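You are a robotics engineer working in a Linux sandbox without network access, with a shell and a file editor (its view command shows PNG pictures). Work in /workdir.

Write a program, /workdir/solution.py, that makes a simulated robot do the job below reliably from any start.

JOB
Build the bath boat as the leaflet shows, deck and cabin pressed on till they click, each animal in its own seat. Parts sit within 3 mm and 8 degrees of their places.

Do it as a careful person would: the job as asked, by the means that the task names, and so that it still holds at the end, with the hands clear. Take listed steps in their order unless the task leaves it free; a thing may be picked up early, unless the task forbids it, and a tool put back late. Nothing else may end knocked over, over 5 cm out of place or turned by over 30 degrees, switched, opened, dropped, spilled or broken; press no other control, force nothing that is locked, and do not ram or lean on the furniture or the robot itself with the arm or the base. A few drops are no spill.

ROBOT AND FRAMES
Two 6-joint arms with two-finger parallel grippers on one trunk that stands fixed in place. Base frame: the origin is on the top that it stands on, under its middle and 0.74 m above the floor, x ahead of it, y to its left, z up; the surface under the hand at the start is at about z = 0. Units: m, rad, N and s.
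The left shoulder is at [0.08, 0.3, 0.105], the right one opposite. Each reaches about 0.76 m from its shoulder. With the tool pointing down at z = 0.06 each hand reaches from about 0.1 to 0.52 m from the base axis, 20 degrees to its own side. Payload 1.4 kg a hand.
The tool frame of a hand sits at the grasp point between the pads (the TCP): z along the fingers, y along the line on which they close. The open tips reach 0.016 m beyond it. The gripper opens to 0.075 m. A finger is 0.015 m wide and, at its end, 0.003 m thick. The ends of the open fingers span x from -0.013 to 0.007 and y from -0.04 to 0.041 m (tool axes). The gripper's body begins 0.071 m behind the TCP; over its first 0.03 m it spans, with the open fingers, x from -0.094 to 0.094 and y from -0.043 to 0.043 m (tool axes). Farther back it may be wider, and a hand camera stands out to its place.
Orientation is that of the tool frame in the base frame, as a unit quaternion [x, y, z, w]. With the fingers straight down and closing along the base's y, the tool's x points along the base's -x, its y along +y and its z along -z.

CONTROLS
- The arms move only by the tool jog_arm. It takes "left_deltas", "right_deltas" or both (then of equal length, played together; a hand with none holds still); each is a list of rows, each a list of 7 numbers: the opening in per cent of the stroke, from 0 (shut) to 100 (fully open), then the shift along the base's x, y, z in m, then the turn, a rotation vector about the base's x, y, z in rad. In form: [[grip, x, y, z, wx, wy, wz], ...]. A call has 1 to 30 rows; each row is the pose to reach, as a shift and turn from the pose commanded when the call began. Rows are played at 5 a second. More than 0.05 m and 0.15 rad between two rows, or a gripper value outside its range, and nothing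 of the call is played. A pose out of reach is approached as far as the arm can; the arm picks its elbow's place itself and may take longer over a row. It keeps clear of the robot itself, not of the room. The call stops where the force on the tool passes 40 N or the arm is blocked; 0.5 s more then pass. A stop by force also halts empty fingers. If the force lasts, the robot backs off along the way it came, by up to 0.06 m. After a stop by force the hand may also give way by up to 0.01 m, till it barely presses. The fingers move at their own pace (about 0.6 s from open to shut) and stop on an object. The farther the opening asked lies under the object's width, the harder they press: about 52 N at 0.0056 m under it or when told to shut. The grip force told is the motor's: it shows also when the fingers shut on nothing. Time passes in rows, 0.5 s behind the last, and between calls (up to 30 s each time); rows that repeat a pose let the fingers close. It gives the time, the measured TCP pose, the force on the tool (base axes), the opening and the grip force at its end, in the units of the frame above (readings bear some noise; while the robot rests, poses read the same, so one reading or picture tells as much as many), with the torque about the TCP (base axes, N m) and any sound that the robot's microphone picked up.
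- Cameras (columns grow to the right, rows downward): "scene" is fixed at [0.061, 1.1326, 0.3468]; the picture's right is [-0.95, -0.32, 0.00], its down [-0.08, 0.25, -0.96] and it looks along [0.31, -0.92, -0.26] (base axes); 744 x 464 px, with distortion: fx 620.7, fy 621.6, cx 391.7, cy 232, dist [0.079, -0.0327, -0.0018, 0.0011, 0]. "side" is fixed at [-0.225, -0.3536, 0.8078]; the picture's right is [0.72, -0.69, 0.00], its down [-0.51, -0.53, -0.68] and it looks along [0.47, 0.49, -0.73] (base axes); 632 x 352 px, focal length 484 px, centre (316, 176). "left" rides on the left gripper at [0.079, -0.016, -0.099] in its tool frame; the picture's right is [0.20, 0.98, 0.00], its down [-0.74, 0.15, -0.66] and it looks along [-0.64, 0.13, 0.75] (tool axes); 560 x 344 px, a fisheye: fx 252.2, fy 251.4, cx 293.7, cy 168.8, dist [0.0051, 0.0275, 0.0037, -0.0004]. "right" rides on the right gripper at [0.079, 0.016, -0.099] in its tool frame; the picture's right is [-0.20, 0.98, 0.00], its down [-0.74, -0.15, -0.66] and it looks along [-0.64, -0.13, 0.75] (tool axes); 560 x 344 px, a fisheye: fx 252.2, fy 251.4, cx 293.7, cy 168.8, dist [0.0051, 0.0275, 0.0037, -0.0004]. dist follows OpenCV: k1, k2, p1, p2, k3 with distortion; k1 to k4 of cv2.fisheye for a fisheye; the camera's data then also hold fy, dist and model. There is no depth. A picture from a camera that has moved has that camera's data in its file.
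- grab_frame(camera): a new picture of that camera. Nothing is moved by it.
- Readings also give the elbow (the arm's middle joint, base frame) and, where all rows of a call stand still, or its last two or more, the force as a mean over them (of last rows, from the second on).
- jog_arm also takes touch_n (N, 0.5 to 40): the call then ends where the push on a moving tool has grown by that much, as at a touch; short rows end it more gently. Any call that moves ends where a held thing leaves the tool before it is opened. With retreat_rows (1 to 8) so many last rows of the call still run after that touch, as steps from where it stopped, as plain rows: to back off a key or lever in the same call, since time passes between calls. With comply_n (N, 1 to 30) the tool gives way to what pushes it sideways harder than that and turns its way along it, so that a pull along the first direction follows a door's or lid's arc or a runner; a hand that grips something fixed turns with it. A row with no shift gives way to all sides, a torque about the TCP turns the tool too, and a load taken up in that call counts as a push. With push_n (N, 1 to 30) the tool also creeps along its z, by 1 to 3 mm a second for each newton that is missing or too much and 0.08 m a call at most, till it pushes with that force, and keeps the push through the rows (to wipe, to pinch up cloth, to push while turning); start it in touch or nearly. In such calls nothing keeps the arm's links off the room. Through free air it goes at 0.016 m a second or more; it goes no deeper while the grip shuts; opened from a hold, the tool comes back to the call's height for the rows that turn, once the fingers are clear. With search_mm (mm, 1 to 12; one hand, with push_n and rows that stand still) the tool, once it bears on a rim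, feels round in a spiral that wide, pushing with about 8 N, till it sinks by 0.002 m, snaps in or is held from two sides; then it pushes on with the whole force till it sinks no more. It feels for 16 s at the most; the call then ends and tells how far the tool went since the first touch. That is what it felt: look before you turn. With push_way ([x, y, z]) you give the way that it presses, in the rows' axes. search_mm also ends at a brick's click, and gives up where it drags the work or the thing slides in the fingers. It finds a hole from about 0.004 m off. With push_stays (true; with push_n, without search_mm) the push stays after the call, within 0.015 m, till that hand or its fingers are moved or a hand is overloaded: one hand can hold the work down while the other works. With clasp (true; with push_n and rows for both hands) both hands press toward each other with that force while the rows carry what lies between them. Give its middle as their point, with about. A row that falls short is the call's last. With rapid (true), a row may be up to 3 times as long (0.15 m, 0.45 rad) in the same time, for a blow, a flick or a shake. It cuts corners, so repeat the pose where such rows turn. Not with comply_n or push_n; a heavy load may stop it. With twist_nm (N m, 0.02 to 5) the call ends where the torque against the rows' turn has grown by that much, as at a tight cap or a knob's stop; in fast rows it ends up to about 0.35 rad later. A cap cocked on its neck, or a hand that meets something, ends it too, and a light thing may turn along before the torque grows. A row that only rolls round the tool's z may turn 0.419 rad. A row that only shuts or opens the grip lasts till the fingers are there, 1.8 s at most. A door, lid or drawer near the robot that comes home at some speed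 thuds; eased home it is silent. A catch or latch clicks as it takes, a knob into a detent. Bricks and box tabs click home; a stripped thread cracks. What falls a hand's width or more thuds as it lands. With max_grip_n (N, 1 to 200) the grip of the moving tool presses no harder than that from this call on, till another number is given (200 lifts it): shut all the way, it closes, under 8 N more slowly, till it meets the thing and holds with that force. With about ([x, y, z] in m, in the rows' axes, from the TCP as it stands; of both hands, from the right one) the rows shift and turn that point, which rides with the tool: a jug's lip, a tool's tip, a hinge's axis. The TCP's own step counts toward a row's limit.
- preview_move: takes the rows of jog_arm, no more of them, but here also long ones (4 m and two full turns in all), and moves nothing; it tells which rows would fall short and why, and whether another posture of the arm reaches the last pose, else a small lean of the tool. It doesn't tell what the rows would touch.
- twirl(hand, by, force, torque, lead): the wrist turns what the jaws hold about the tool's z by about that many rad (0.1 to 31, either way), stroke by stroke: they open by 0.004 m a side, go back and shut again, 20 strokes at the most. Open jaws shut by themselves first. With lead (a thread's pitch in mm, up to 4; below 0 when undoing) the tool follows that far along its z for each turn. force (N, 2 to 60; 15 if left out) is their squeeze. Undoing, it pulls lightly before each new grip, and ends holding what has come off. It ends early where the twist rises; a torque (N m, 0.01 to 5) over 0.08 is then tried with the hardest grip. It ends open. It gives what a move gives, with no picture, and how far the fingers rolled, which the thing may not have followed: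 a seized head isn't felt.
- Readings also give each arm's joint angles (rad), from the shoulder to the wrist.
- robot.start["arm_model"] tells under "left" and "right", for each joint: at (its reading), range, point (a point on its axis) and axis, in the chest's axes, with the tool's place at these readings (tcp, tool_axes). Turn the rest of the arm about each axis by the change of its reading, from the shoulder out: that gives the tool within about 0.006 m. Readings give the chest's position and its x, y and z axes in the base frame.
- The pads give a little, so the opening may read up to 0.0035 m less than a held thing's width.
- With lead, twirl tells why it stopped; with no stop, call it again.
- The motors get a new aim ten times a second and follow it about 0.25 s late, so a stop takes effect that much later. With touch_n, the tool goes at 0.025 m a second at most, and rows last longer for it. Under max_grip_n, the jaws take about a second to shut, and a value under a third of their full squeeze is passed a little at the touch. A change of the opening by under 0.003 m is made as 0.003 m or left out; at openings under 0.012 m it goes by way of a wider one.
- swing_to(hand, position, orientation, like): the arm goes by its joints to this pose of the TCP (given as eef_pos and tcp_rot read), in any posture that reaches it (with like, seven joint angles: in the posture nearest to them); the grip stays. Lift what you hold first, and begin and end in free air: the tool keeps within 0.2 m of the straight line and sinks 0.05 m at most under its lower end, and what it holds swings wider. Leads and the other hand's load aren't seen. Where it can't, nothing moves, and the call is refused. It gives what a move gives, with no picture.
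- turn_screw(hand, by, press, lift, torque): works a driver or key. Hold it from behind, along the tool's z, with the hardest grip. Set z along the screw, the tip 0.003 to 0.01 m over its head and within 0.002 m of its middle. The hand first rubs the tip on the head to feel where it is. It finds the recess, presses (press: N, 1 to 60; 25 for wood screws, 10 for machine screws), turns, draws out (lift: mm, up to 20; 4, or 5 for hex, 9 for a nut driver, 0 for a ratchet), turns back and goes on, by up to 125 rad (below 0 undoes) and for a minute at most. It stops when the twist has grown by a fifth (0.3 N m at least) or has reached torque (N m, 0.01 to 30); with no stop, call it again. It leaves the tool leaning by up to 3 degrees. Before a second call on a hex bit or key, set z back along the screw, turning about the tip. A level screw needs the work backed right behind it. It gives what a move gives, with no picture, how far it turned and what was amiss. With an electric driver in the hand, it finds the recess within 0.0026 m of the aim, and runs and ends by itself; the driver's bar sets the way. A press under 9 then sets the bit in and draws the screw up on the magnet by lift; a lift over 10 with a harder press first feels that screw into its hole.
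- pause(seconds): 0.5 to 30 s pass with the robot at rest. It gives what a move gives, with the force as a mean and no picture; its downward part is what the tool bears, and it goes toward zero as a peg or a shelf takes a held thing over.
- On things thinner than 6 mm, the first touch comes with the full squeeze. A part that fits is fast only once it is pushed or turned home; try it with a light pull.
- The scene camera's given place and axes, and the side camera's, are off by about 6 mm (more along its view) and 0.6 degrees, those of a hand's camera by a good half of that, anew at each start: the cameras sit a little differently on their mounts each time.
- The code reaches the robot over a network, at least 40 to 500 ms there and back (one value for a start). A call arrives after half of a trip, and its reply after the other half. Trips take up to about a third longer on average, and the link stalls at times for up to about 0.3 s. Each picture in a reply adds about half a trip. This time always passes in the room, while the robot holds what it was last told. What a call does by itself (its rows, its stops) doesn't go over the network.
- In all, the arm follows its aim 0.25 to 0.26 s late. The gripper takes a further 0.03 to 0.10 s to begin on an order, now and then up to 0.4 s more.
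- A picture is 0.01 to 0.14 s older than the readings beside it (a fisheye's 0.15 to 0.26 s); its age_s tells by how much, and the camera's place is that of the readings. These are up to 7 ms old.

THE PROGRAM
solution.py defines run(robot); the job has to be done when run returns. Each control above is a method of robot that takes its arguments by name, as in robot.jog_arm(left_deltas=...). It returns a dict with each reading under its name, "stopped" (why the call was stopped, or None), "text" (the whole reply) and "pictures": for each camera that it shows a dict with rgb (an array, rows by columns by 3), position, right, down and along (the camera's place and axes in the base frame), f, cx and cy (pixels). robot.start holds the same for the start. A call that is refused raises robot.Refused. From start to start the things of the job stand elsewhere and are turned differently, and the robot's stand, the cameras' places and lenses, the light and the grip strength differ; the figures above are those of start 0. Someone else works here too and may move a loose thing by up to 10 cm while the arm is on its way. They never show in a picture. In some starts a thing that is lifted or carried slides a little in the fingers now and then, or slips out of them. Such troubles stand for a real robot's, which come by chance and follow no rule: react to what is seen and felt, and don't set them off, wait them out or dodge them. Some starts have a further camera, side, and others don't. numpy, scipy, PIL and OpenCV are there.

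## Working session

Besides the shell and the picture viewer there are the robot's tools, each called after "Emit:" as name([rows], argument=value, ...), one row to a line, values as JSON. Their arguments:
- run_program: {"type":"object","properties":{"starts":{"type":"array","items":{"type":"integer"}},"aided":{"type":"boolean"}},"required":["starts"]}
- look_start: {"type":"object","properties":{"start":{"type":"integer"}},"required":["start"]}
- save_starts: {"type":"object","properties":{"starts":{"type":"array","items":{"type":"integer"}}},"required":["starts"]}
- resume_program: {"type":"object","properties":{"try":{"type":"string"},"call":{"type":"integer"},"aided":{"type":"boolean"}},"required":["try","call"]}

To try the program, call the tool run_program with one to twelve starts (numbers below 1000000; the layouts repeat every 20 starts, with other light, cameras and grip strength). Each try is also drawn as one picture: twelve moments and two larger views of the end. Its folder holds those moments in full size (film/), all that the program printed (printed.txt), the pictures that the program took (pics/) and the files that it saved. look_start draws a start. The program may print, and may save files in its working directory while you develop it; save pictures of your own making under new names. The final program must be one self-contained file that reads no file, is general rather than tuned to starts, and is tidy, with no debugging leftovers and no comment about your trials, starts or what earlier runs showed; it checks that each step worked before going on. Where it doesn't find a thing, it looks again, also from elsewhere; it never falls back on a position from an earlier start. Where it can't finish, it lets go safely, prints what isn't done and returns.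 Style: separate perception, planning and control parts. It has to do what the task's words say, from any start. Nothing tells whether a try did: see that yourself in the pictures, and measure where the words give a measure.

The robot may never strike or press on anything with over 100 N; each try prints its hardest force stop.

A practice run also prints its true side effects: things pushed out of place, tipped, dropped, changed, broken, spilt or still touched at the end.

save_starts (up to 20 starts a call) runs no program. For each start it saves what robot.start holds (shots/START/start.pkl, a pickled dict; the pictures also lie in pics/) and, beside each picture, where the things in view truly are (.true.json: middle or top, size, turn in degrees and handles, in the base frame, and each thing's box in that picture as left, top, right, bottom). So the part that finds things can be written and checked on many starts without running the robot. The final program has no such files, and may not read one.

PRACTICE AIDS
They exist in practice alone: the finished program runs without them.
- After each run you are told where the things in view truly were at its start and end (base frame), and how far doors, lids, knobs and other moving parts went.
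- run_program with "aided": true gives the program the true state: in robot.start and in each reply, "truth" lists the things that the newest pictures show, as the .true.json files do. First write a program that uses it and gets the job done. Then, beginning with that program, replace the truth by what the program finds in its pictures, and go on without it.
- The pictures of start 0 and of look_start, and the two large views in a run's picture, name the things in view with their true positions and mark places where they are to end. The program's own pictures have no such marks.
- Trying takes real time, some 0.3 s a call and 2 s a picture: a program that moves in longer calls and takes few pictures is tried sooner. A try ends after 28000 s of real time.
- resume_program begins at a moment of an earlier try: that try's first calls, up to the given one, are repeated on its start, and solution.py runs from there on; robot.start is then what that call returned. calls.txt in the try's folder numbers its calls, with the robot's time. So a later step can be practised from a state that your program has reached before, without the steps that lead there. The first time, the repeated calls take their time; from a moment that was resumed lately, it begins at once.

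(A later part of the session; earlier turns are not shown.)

View /workdir/dev/v/a.png

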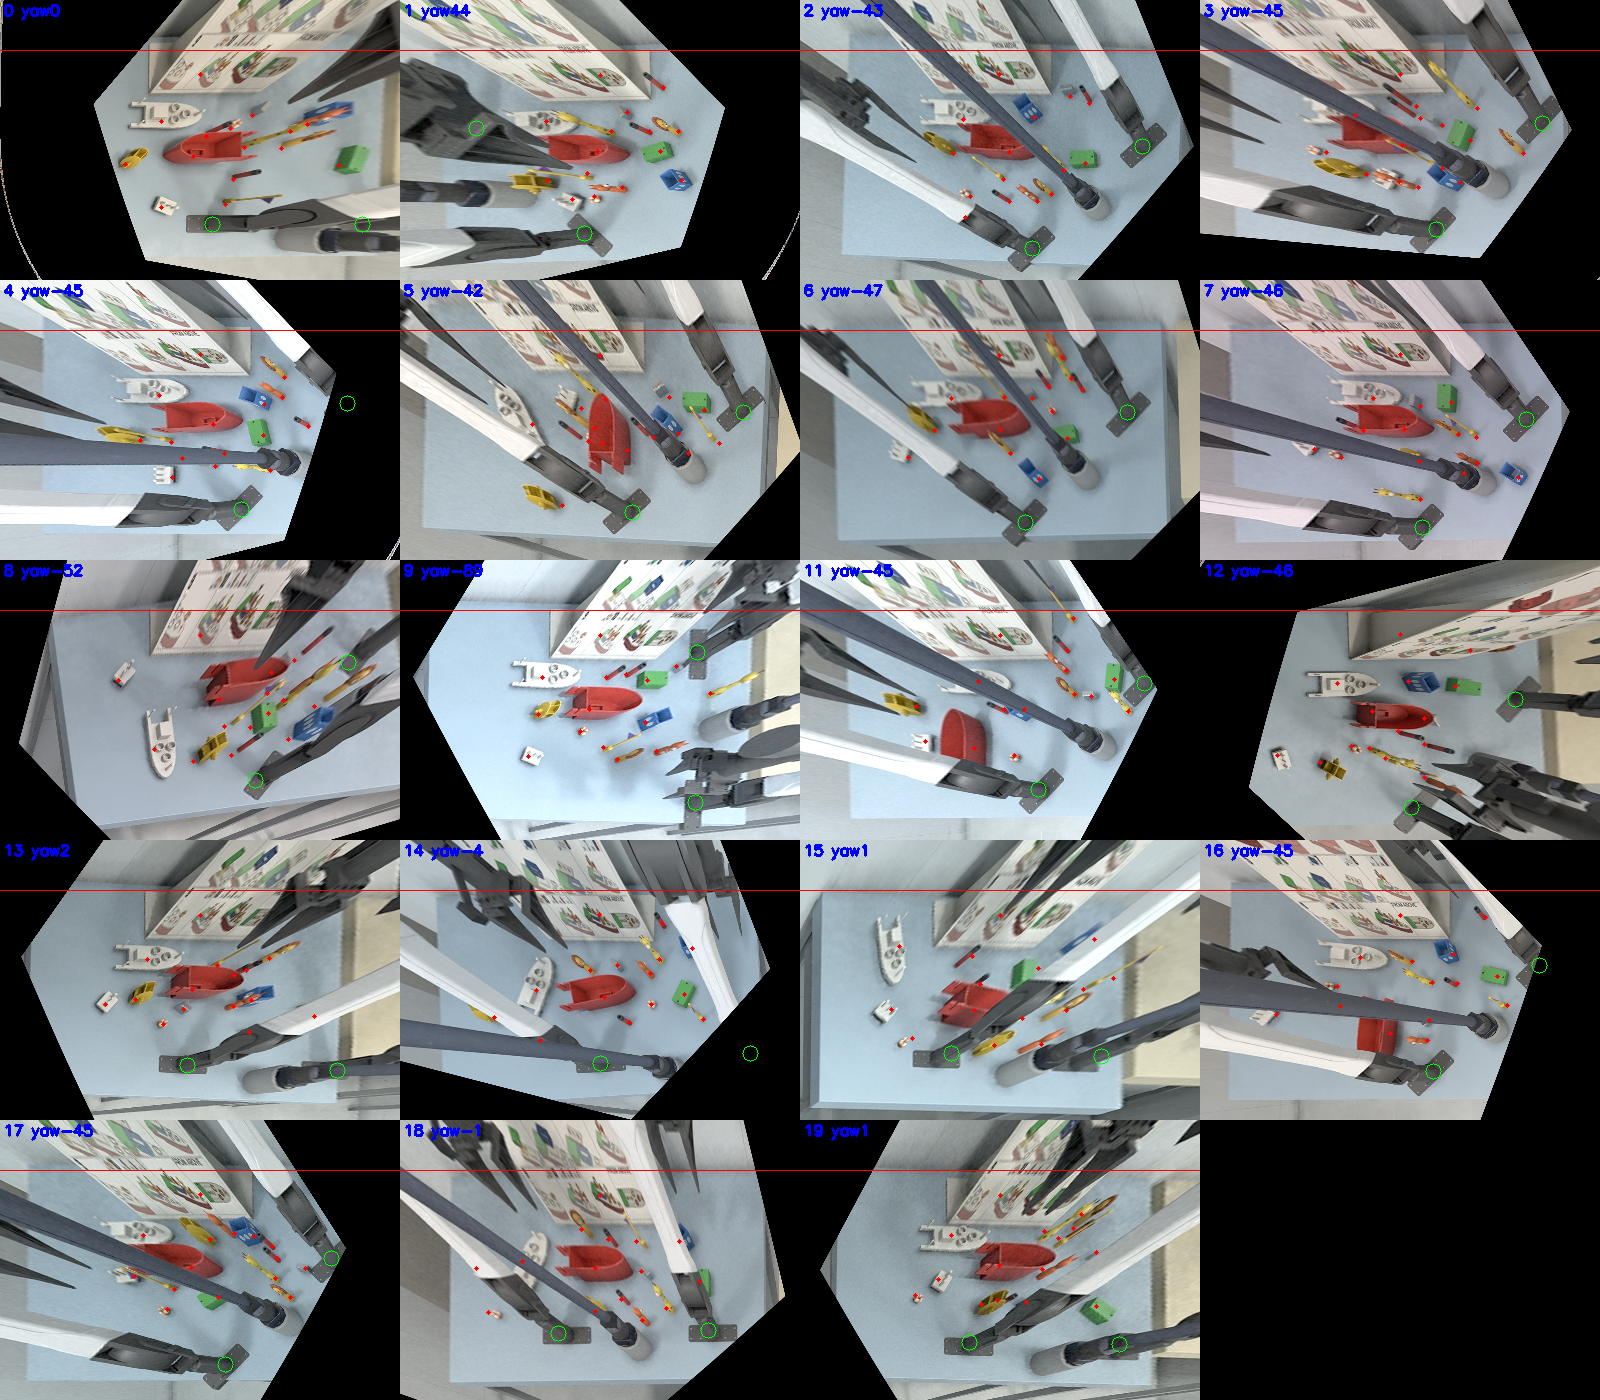

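```bash
cd /workdir && ls -la . src dev && cat src/00_header.py src/10_maths.py
```

```text
.:
total 44
drwxr-xr-x  8 agent agent 4096 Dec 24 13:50 .
drwxr-xr-x 22 root  root  4096 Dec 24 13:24 ..
drwxr-xr-x  3 agent agent 4096 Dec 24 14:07 dev
drwxr-xr-x  2 agent agent 4096 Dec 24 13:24 pics
drwxr-xr-x 12 agent agent 4096 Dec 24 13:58 runs
drwxr-xr-x 22 agent agent 4096 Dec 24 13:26 shots
-rw-r--r--  1 agent agent 5315 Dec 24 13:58 solution.py
drwxr-xr-x  2 agent agent 4096 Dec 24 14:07 src
drwxr-xr-x  3 agent agent 4096 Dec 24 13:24 start0

dev:
total 274980
drwxr-xr-x 3 agent agent      4096 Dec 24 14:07 .
drwxr-xr-x 8 agent agent      4096 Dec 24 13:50 ..
-rw-r--r-- 1 agent agent    229114 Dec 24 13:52 armdata.pkl
-rw-r--r-- 1 agent agent       785 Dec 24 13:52 armfit.py
-rw-r--r-- 1 agent agent      3119 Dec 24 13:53 armfit2.py
-rw-r--r-- 1 agent agent      4103 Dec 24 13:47 ba.py
-rw-r--r-- 1 agent agent      3323 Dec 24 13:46 ba_init.py
-rw-r--r-- 1 agent agent      3242 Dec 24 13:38 collect.py
-rw-r--r-- 1 agent agent      1332 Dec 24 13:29 common.py
-rw-r--r-- 1 agent agent      1130 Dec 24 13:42 crops.py
-rw-r--r-- 1 agent agent      7361 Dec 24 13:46 finger.pkl
-rw-r--r-- 1 agent agent      2699 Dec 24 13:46 fitfinger.py
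-rw-r--r-- 1 agent agent       621 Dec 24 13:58 fr.py
-rw-r--r-- 1 agent agent      4115 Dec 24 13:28 kin0.py
-rw-r--r-- 1 agent agent      1322 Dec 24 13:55 lay.py
-rw-r--r-- 1 agent agent       327 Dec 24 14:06 load.py
-rw-r--r-- 1 agent agent       996 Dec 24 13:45 pal0.py
-rw-r--r-- 1 agent agent     10131 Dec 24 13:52 par.pkl
-rw-r--r-- 1 agent agent      8511 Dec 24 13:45 shapes.py
-rw-r--r-- 1 agent agent       711 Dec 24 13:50 t1.py
-rw-r--r-- 1 agent agent      1263 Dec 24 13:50 t2.py
-rw-r--r-- 1 agent agent       650 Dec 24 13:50 t3.py
-rw-r--r-- 1 agent agent       253 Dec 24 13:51 t4.py
-rw-r--r-- 1 agent agent      1213 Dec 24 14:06 t5.py
-rw-r--r-- 1 agent agent       888 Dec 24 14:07 t6.py
drwxr-xr-x 2 agent agent      4096 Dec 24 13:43 v
-rw-r--r-- 1 agent agent 140567535 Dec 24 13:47 views.pkl
-rw-r--r-- 1 agent agent 140646223 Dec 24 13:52 views2.pkl

src:
total 56
drwxr-xr-x 2 agent agent  4096 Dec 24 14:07 .
drwxr-xr-x 8 agent agent  4096 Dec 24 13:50 ..
-rw-r--r-- 1 agent agent   195 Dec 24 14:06 00_header.py
-rw-r--r-- 1 agent agent  3207 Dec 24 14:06 10_maths.py
-rw-r--r-- 1 agent agent 10760 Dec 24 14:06 20_mesh.py
-rw-r--r-- 1 agent agent  5252 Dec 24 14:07 22_shapes.py
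-rw-r--r-- 1 agent agent  4966 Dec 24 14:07 24_robot.py
-rw-r--r-- 1 agent agent  9302 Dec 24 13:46 30_view.py
import functools
import itertools
import math

import cv2
import numpy as np
from scipy import ndimage
from scipy.spatial import ConvexHull, cKDTree
from scipy.spatial.transform import Rotation

# ======================================================================================
# Poses
# ======================================================================================

MM = 0.001
DEG = math.pi / 180
UP = np.array([0.0, 0.0, 1.0])
DOWN = np.diag([-1.0, 1.0, -1.0])


def rot_about(axis, angle):
    i, j = (axis + 1) % 3, (axis + 2) % 3
    result = np.zeros(np.shape(angle) + (3, 3))
    result[..., axis, axis] = 1
    result[..., i, i] = result[..., j, j] = np.cos(angle)
    result[..., j, i] = np.sin(angle)
    result[..., i, j] = -result[..., j, i]
    return result


rot_x, rot_y, rot_z = (functools.partial(rot_about, axis) for axis in range(3))


def rot_exp(vector):
    return Rotation.from_rotvec(np.array(vector, float)).as_matrix()


def rot_log(matrix):
    return Rotation.from_matrix(matrix).as_rotvec()


def pose(rotation=None, position=(0, 0, 0)):
    """One frame, or a stack of them."""
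    rotation = np.eye(3) if rotation is None else rotation
    stack = np.broadcast_shapes(np.shape(rotation)[:-2], np.shape(position)[:-1])
    result = np.zeros(stack + (4, 4))
    result[..., :3, :3], result[..., :3, 3], result[..., 3, 3] = rotation, position, 1
    return result


def shift(x=0.0, y=0.0, z=0.0):
    return pose(None, (x, y, z))


def invert(frame):
    back = frame[..., :3, :3].swapaxes(-1, -2)
    return pose(back, -(back @ frame[..., :3, 3:])[..., 0])


def carry(frame, points):
    """Points given in `frame`, expressed in the frame's parent."""
    origin = frame[:3, 3] if frame.ndim == 2 else frame[..., None, :3, 3]
    return np.asarray(points) @ frame[..., :3, :3].swapaxes(-1, -2) + origin


def nudge(frame, step):
    """Shift and turn a frame about its own origin, along its parent's axes."""
    return pose(rot_exp(step[..., 3:]) @ frame[..., :3, :3], frame[..., :3, 3] + step[..., :3])


def difference(to, start):
    """The step for which nudge(start, step) is `to`."""
    turn = rot_log(to[..., :3, :3] @ start[..., :3, :3].swapaxes(-1, -2))
    return np.concatenate([to[..., :3, 3] - start[..., :3, 3], turn], -1)


def lever(axes, arm):
    """How a step along `axes` at one point moves a frame that lies `arm` away from it."""
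    result = np.zeros((6, 6))
    result[:3, :3] = result[3:, 3:] = axes
    result[:3, 3:] = np.cross(axes.T, arm).T
    return result


def spread(millimetres, degrees):
    """Covariance of a pose from its standard deviations."""
    return np.diag(np.r_[np.broadcast_to(millimetres, 3) * MM,
                         np.broadcast_to(degrees, 3) * DEG] ** 2)


def norm(vectors):
    return np.sqrt(np.einsum("...i,...i->...", vectors, vectors))


def unit(vectors):
    vectors = np.asarray(vectors, float)
    return vectors / (norm(vectors)[..., None] + 1e-15)


def wrap(angle):
    return (angle + np.pi) % (2 * np.pi) - np.pi


def heading(frame):
    return np.arctan2(frame[..., 1, 0], frame[..., 0, 0])


def turn_onto(a, b):
    """The smallest rotation that takes direction a to direction b."""
    axis = np.cross(a, b)
    if norm(axis) < 1e-9:
        axis = np.cross(a, np.eye(3)[np.argmin(np.abs(a))])
    return rot_exp(unit(axis) * math.acos(np.clip(unit(a) @ unit(b), -1, 1)))
```

```bash
cd /workdir && cat src/20_mesh.py src/22_shapes.py
```

```text
# ======================================================================================
# Models: meshes
# ======================================================================================

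(TABLE, RED, WHITE, YELLOW, LEMON, OCHRE, BROWN, ORANGE, GREEN, BLUE, PURPLE, BLACK, STEEL,
 GLASS) = range(14)


def loft(rings, paint, tube=False):
    """A solid skinned over a stack of outlines (mm); a tube joins its last to its first."""
    rings = np.array(rings, float)
    if tube:
        rings = np.concatenate([rings, rings[:1]])
    else:
        ends = rings[[0, -1]].mean(1, keepdims=True) * np.ones_like(rings[:2])
        rings = np.concatenate([ends[:1], rings, ends[1:]])
    index = np.arange(rings[..., 0].size).reshape(rings.shape[:2])
    a, b = index[:-1], np.roll(index[:-1], -1, 1)
    c, d = np.roll(index[1:], -1, 1), index[1:]
    faces = np.stack([np.stack([a, b, c], -1), np.stack([a, c, d], -1)], 2).reshape(-1, 3)
    return rings.reshape(-1, 3), faces, np.repeat(np.broadcast_to(paint, a.shape).ravel(), 2)


def at_height(outline, z):
    return np.c_[outline, np.full(len(outline), z)]


def rectangle(x0, x1, y0, y1):
    return np.array([(x0, y0), (x1, y0), (x1, y1), (x0, y1)], float)


def centred(length, width, x=0.0):
    return rectangle(x - length / 2, x + length / 2, -width / 2, width / 2)


def mirrored(half):
    """The whole of an outline of which the port half is given from stern to bow."""
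    half = np.array(half, float)
    return np.concatenate([half * [1, -1], half[::-1]])


def inset(outline, distance):
    inward = unit(np.roll(outline, -1, 0) - outline) @ [[0, 1], [-1, 0]]
    before = np.roll(inward, 1, 0)
    return outline + distance * (inward + before) / (1 + np.sum(inward * before, 1))[:, None]


def prism(outline, z0, z1, paint):
    """An upright solid on any simple anticlockwise outline."""
    outline = np.array(outline, float)
    count = len(outline)
    left, cap = list(range(count)), []
    while len(left) > 2:
        for k in range(len(left)):
            ear = [left[k - 2], left[k - 1], left[k]]
            inward = (np.roll(outline[ear], -1, 0) - outline[ear]) @ [[0, 1], [-1, 0]]
            depth = np.sum((outline[left, None] - outline[ear]) * inward, 2)
            if depth[k, 0] > 1e-6 and np.sum(depth.min(1) > -1e-6) == 3:
                cap.append(ear)
                left.remove(ear[1])
                break
    a, b, cap = np.arange(count), np.roll(np.arange(count), -1), np.array(cap)
    faces = np.concatenate([cap[:, ::-1], cap + count, np.c_[a, b, b + count],
                            np.c_[a, b + count, a + count]])
    corners = np.concatenate([at_height(outline, z0), at_height(outline, z1)])
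    return corners, faces, np.full(len(faces), paint)


def hollow(outer, inner, z0, z1, paint):
    return loft([at_height(outer, z0), at_height(outer, z1), at_height(inner, z1),
                 at_height(inner, z0)], paint, tube=True)


def lathe(profile, paint, at=(0, 0, 0), sides=20, tube=False):
    """A solid of revolution from (radius, height) pairs."""
    angles = np.arange(sides) * 2 * np.pi / sides
    circle = np.c_[np.cos(angles), np.sin(angles)]
    return loft([at_height(circle * r, z) + at for r, z in profile], paint, tube)


def torus(radius, thickness, paint, sides=24, rounds=12):
    angles = np.arange(rounds) * 2 * np.pi / rounds
    profile = np.c_[radius + thickness * np.cos(angles), thickness * np.sin(angles)]
    return lathe(profile, paint, sides=sides, tube=True)


def ball(centre, radii, paint, sides=16):
    angles = np.linspace(0, np.pi, sides // 2 + 1)[1:-1]
    corners, faces, paints = lathe(np.c_[np.sin(angles), -np.cos(angles)], paint, sides=sides)
    corners[:sides, 2], corners[-sides:, 2] = -1, 1
    return corners * radii + centre, faces, paints


def placed(solid, rotation, position=(0, 0, 0)):
    return solid[0] @ rotation.T + position, solid[1], solid[2]


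def upended(solid, position=(0, 0, 0)):
    """A solid drawn in the x-y plane, stood up into the x-z plane."""
    return placed(solid, rot_x(np.pi / 2), position)


def rod(start, end, radii, paint, sides=8):
    way = np.subtract(end, start).astype(float)
    solid = lathe([(radii[0], 0), (radii[1], norm(way))], paint, sides=sides)
    return placed(solid, turn_onto(UP, way), start)


class Mesh:
    """A painted triangle mesh. Its `vague` solids fill space but promise no edges."""

    def __init__(self, solids, vague=(), spacing=2.0):
        corners, faces, paints, definite = [], [], [], []
        for index, (points, triangles, paint) in enumerate([*solids, *vague]):
            _, first, same = np.unique(points.round(4) + 0.0, axis=0, return_index=True,
                                       return_inverse=True)
            triangles = first[same.ravel()][triangles]
            real = np.all(triangles != np.roll(triangles, 1, 1), 1)
            triangles = triangles[real]
            if np.linalg.det(points[triangles] - points.mean(0)).sum() < 0:
                triangles = triangles[:, ::-1]
            faces.append(triangles + sum(map(len, corners)))
            corners.append(points * MM)
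            paints.append(paint[real])
            definite += [index < len(solids)] * len(triangles)
        self.corners, self.faces = np.concatenate(corners), np.concatenate(faces)
        self.paints = np.concatenate(paints)
        a, b, c = self.corners[self.faces].transpose(1, 0, 2)
        across = np.cross(b - a, c - a)
        self.normals, self.areas = unit(across), norm(across) / 2
        self.levels = np.sum(self.normals * a, 1)
        self.low, self.high = self.corners.min(0), self.corners.max(0)
        self.middle = (self.low + self.high) / 2
        self.radius = norm(self.corners - self.middle).max()
        self._sample_edges(spacing * MM, np.array(definite))
        self._looks = {}

    def _sample_edges(self, spacing, definite):
        ends = np.sort(np.stack([self.faces, np.roll(self.faces, -1, 1)], -1).reshape(-1, 2), 1)
        order = np.lexsort(ends.T)
        ends, sides = ends[order][::2], (order // 3).reshape(-1, 2)
        bend = np.sum(self.normals[sides[:, 0]] * self.normals[sides[:, 1]], 1)
        border = self.paints[sides[:, 0]] != self.paints[sides[:, 1]]
        way = self.corners[ends[:, 1]] - self.corners[ends[:, 0]]
        wanted = ((bend < 0.9998) | border) & definite[sides[:, 0]]
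        counts = np.where(wanted, np.ceil(norm(way) / spacing), 0).astype(int)
        edge = np.repeat(np.arange(len(ends)), counts)
        share = (np.arange(len(edge)) - (np.cumsum(counts) - counts)[edge] + 0.5) / counts[edge]
        self.edge_points = self.corners[ends[edge, 0]] + way[edge] * share[:, None]
        self.edge_ways = way[edge] / counts[edge, None]
        self.edge_faces = sides[edge]
        self.edge_sharp = ((bend < 0.6) | border)[edge]

    def outline_samples(self, eye):
        """Indices of the edge points that are a crease or an outline as seen from `eye`."""
        front = (self.normals @ eye > self.levels)[self.edge_faces]
        return np.flatnonzero((front[:, 0] != front[:, 1]) | (front[:, 0] & self.edge_sharp))

    def cast(self, eye, rays):
        """Distance and paint of the first face that each unit ray from `eye` meets."""
        depth, paint = np.full(len(rays), np.inf), np.full(len(rays), TABLE)
        offset = self.middle - eye
        reach = offset @ offset - self.radius ** 2
        near = np.flatnonzero(rays @ offset > math.sqrt(reach) if reach > 0 else depth > 0)
        if len(near) == 0:
            return depth, paint
        front = np.flatnonzero(self.normals @ eye > self.levels + 1e-9)
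        corners = self.corners[self.faces[front]] - eye
        walls = unit(np.cross(np.roll(corners, -1, 1), corners)).astype(np.float32)
        walls = np.ascontiguousarray(walls.transpose(1, 2, 0))
        for begin in range(0, len(near) if len(front) else 0, 512):
            chunk = near[begin:begin + 512]
            some = rays[chunk].astype(np.float32)
            inside = np.minimum(np.minimum(some @ walls[0], some @ walls[1]), some @ walls[2])
            ray, face = np.divmod(np.flatnonzero(inside > -1e-7), len(front))
            ray, face = chunk[ray], front[face]
            far = ((self.levels[face] - self.normals[face] @ eye)
                   / np.minimum(np.sum(self.normals[face] * rays[ray], 1), -1e-9))
            order = np.argsort(-far)
            depth[ray[order]], paint[ray[order]] = far[order], self.paints[face[order]]
        return depth, paint

    def look_from(self, direction, count=120):
        """Evenly spread visible points, their paints and their whole area across a direction."""
        key = tuple(np.round(direction * 3.4).astype(int))
        if key not in self._looks:
            axes = turn_onto(UP, unit(key))
            flat = (self.corners - self.middle) @ axes[:, :2]
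            low, size = flat.min(0), np.ptp(flat, axis=0)
            grid = low + size * (np.arange(4 * count)[:, None] * [0.754878, 0.569840] % 1)
            eye = self.middle + axes[:, 2]
            rays = unit(grid @ axes[:, :2].T - axes[:, 2])
            depth, paint = self.cast(eye, rays)
            hits = np.flatnonzero(np.isfinite(depth))
            area = size.prod() * len(hits) / len(rays)
            hits = np.resize(hits, count)
            self._looks[key] = eye + rays[hits] * depth[hits, None], paint[hits], area
        return self._looks[key]

    def skin(self, spacing):
        """Points that cover the whole surface, no farther apart than `spacing`."""
        points = [self.corners]
        for a, b, c in self.corners[self.faces]:
            u, v = np.meshgrid(np.linspace(0, 1, int(max(norm(b - a), norm(c - a)) / spacing) + 2),
                               np.linspace(0, 1, int(norm(c - b) / spacing) + 2))
            points.append(a + u.reshape(-1, 1) * (b - a + v.reshape(-1, 1) * (c - b)))
        return np.concatenate(points)

    def _field(self):
        cell = 1 * MM
        low = self.low - 14 * cell
        solid = np.zeros(np.ceil((self.high - self.low) / cell).astype(int) + 29, bool)
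        solid[tuple(np.round((self.skin(0.8 * cell) - low) / cell).astype(int).T)] = True
        empty = ~ndimage.binary_fill_holes(solid)
        return low, cell, (ndimage.distance_transform_edt(empty) * cell).astype(np.float32)

    def distance(self, points):
        """How far points lie from the solid; zero inside it."""
        low, cell, field = self._field
        at = (points - low) / cell
        within = np.clip(at, 0, np.array(field.shape) - 1)
        index = (within + 0.5).astype(np.intp)
        return field[index[..., 0], index[..., 1], index[..., 2]] + norm(at - within) * cell


# ======================================================================================
# Models: the toy's parts, in mm; x points to the bow and z = 0 is a part's underside
# ======================================================================================

SEATS = {"lion": (64.1, 0), "giraffe": (22.1, 21.5), "fox": (22.1, -21.5)}
BOTH = (1, -1)


def hull_mesh():
    rim = mirrored([(-79, 45.5), (25, 45.5), (48, 44.2), (68, 41.6), (88, 36.6), (107, 28.5),
                    (122, 18.5), (132.1, 7.2)])
    keel = rim * [0.94, 0.84]
    keel[[0, -1], 0] = -71.7
    floor = inset(keel + (rim - keel) * 0.1, 2.5)
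    cheek = [(-132.5, 19.4), (-78, 19.4), (-78, 40), (-101.6, 40), (-104, 35.9), (-104, 26.7),
             (-111.1, 26.7), (-111.1, 35.9), (-113.5, 40), (-132.5, 40)]
    return Mesh([loft([at_height(keel, 0), at_height(rim, 40), at_height(inset(rim, 2.5), 40),
                       at_height(floor, 4.1)], RED),
                 hollow(centred(50, 24.5, 9.1), centred(45, 19.5, 9.1), 4.1, 10, RED)]
                + [upended(prism(cheek, s * 37.5, s * 44.5, RED)) for s in BOTH])


def deck_mesh():
    side = [(25, 45.9), (48, 44.6), (68, 42), (88, 37.1), (107, 29.1), (122, 19.4), (132.9, 7.1)]
    seat = [(15.3, 9.3), (15.3, 16), (12.6, 16), (12.6, 9.3)]
    return Mesh([prism(mirrored([(-78.9, 34.1), (-133, 34.1), (-133, 45.8)] + side), 5, 9.3, WHITE),
                 prism(centred(51.6, 39.4, -38.2), 9.3, 19.2, WHITE),
                 lathe([(4.8, 9.3), (4.8, 25.3)], WHITE, (107, 0, 0), 16)]
                + [lathe([(2.9, 9.3), (2.9, 23.2)], WHITE, (-107.1, s * 40, 0), 12) for s in BOTH]
                + [lathe(seat, WHITE, (x, y, 0), 24, True) for x, y in SEATS.values()],
                vague=[prism(inset(mirrored([(-78.9, 45.8)] + side), 5), 0, 5, WHITE)])


def ballast_mesh():
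    return Mesh([prism(centred(43.2, 17), 0, 15.8, STEEL)])


def wheel_mesh():
    half = [(2.9, 44.6), (2.9, 36.8), (5.9, 36.8), (5.9, 21), (22.8, 21), (22.8, 18)]
    ends = [lathe([(r, s * y) for r, y in half], YELLOW, sides=28) for s in BOTH]
    paddles = lathe([(20, -18), (20, 18)], YELLOW)
    return Mesh([upended(end, (0, 0, 22.5)) for end in ends], [upended(paddles, (0, 0, 22.5))])


def hood_mesh():
    return Mesh([prism(centred(51.8, 91.9), 0, 15.6, GREEN)])


def cabin_mesh():
    holes = [((x, s * 23, 19.6), (x, s * 24.2, 19.6)) for x in (-17, 0, 17) for s in BOTH]
    holes += [((s * 29, y, 19.6), (s * 30.2, y, 19.6)) for y in (-10, 10) for s in BOTH]
    return Mesh([hollow(centred(59.8, 47.8), centred(53.6, 41.6), 0, 33.4, BLUE)]
                + [rod(*ends, (5.9, 5.9), GLASS, 12) for ends in holes])


def roof_mesh():
    return Mesh([prism(centred(67.8, 53.6), 6.6, 10.8, WHITE)]
                + [lathe([(r, 10.8), (r, 23.2)], WHITE, (x, 0, 0), 16)
                   for x, r in ((-22.1, 4.8), (0, 2.8), (22.1, 4.8))],
                vague=[prism(centred(53, 41), 0, 6.6, WHITE)])


def funnel_mesh():
    profile = [(8.75, 0), (8.75, 25.9), (9.25, 25.9), (9.25, 34), (5.2, 34), (5.2, 0)]
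    return Mesh([lathe(profile, np.array([[RED] + [BLACK] * 4 + [RED]]).T, sides=24, tube=True)])


def mast_mesh():
    return Mesh([lathe([(8.8, 0), (8.8, 13.5), (3.4, 18.4), (3.4, 66)], YELLOW),
                 ball((0, 0, 67.9), 4.5, YELLOW, 12),
                 upended(prism([(0, 46.9), (0, 64.9), (-24.8, 55.8)], -0.7, 0.7, PURPLE))])


def lifebuoy_mesh():
    stripes = np.where(np.arange(24) // 3 % 2, WHITE, ORANGE)
    return Mesh([placed(torus(10.8, 5, stripes), np.eye(3), (0, 0, 5))])


def animal(paint, neck, head, eye):
    return [lathe([(11.8, 0), (11.8, 19.5)] + neck, paint, sides=24),
            ball((0, 0, head), 12.05, paint)] + [ball(np.multiply(eye, (1, s, 1)), 1.4, BLACK, 6)
                                                 for s in BOTH]


def lion_mesh():
    return Mesh(animal(OCHRE, [(7.75, 26.5)], 35.7, (10.5, 4.9, 39.6))
                + [ball((10, 0, 32.7), (3.5, 5, 3.8), WHITE, 10), ball((13.2, 0, 34.8), 1.7, BLACK, 6),
                   placed(torus(12.5, 5, BROWN, 16, 8), rot_y(np.pi / 2), (-2, 0, 35.7))])


def fox_mesh():
    return Mesh(animal(ORANGE, [(7.75, 26.5)], 35.7, (10.5, 4.9, 39.6))
                + [rod((8, 0, 33.3), (17.9, 0, 32.9), (6.9, 1.2), WHITE, 10),
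                   ball((18.4, 0, 32.9), 1.6, BLACK, 6), ball((10, 0, 13.2), (2.2, 5.5, 4), WHITE, 10)]
                + [rod((0, s * 6.9, 44.8), (0, s * 8.9, 54.6), (3, 0.3), ORANGE) for s in BOTH])


def giraffe_mesh():
    solids = animal(LEMON, [(7.35, 27), (5.5, 50.6)], 57.6, (10.5, 4.9, 61.5))
    solids.append(ball((10, 0, 53.6), (7.2, 6.9, 5.5), WHITE, 10))
    for s in BOTH:
        solids += [ball((-0.9, s * 13.1, 63.7), (1.5, 3.5, 2), LEMON, 8),
                   rod((0, s * 3.5, 62), (0, s * 4.4, 72), (1.3, 1.8), BROWN, 6)]
    return Mesh(solids)


def leaflet_mesh():
    """The leaflet faces -x; it leans back on a stand."""
    board = [(-96.5, 0), (-93, 0), (59.5, 263), (56, 265)]
    return Mesh([upended(prism(board, -210, 210, WHITE))], spacing=6,
                vague=[upended(prism([(-90, 0), (96.5, 0), (96.5, 3), (-90, 3)], -210, 210, WHITE)),
                       upended(prism([(-90, 0), (50, 0), (0, 155)], -150, 150, WHITE))])
```

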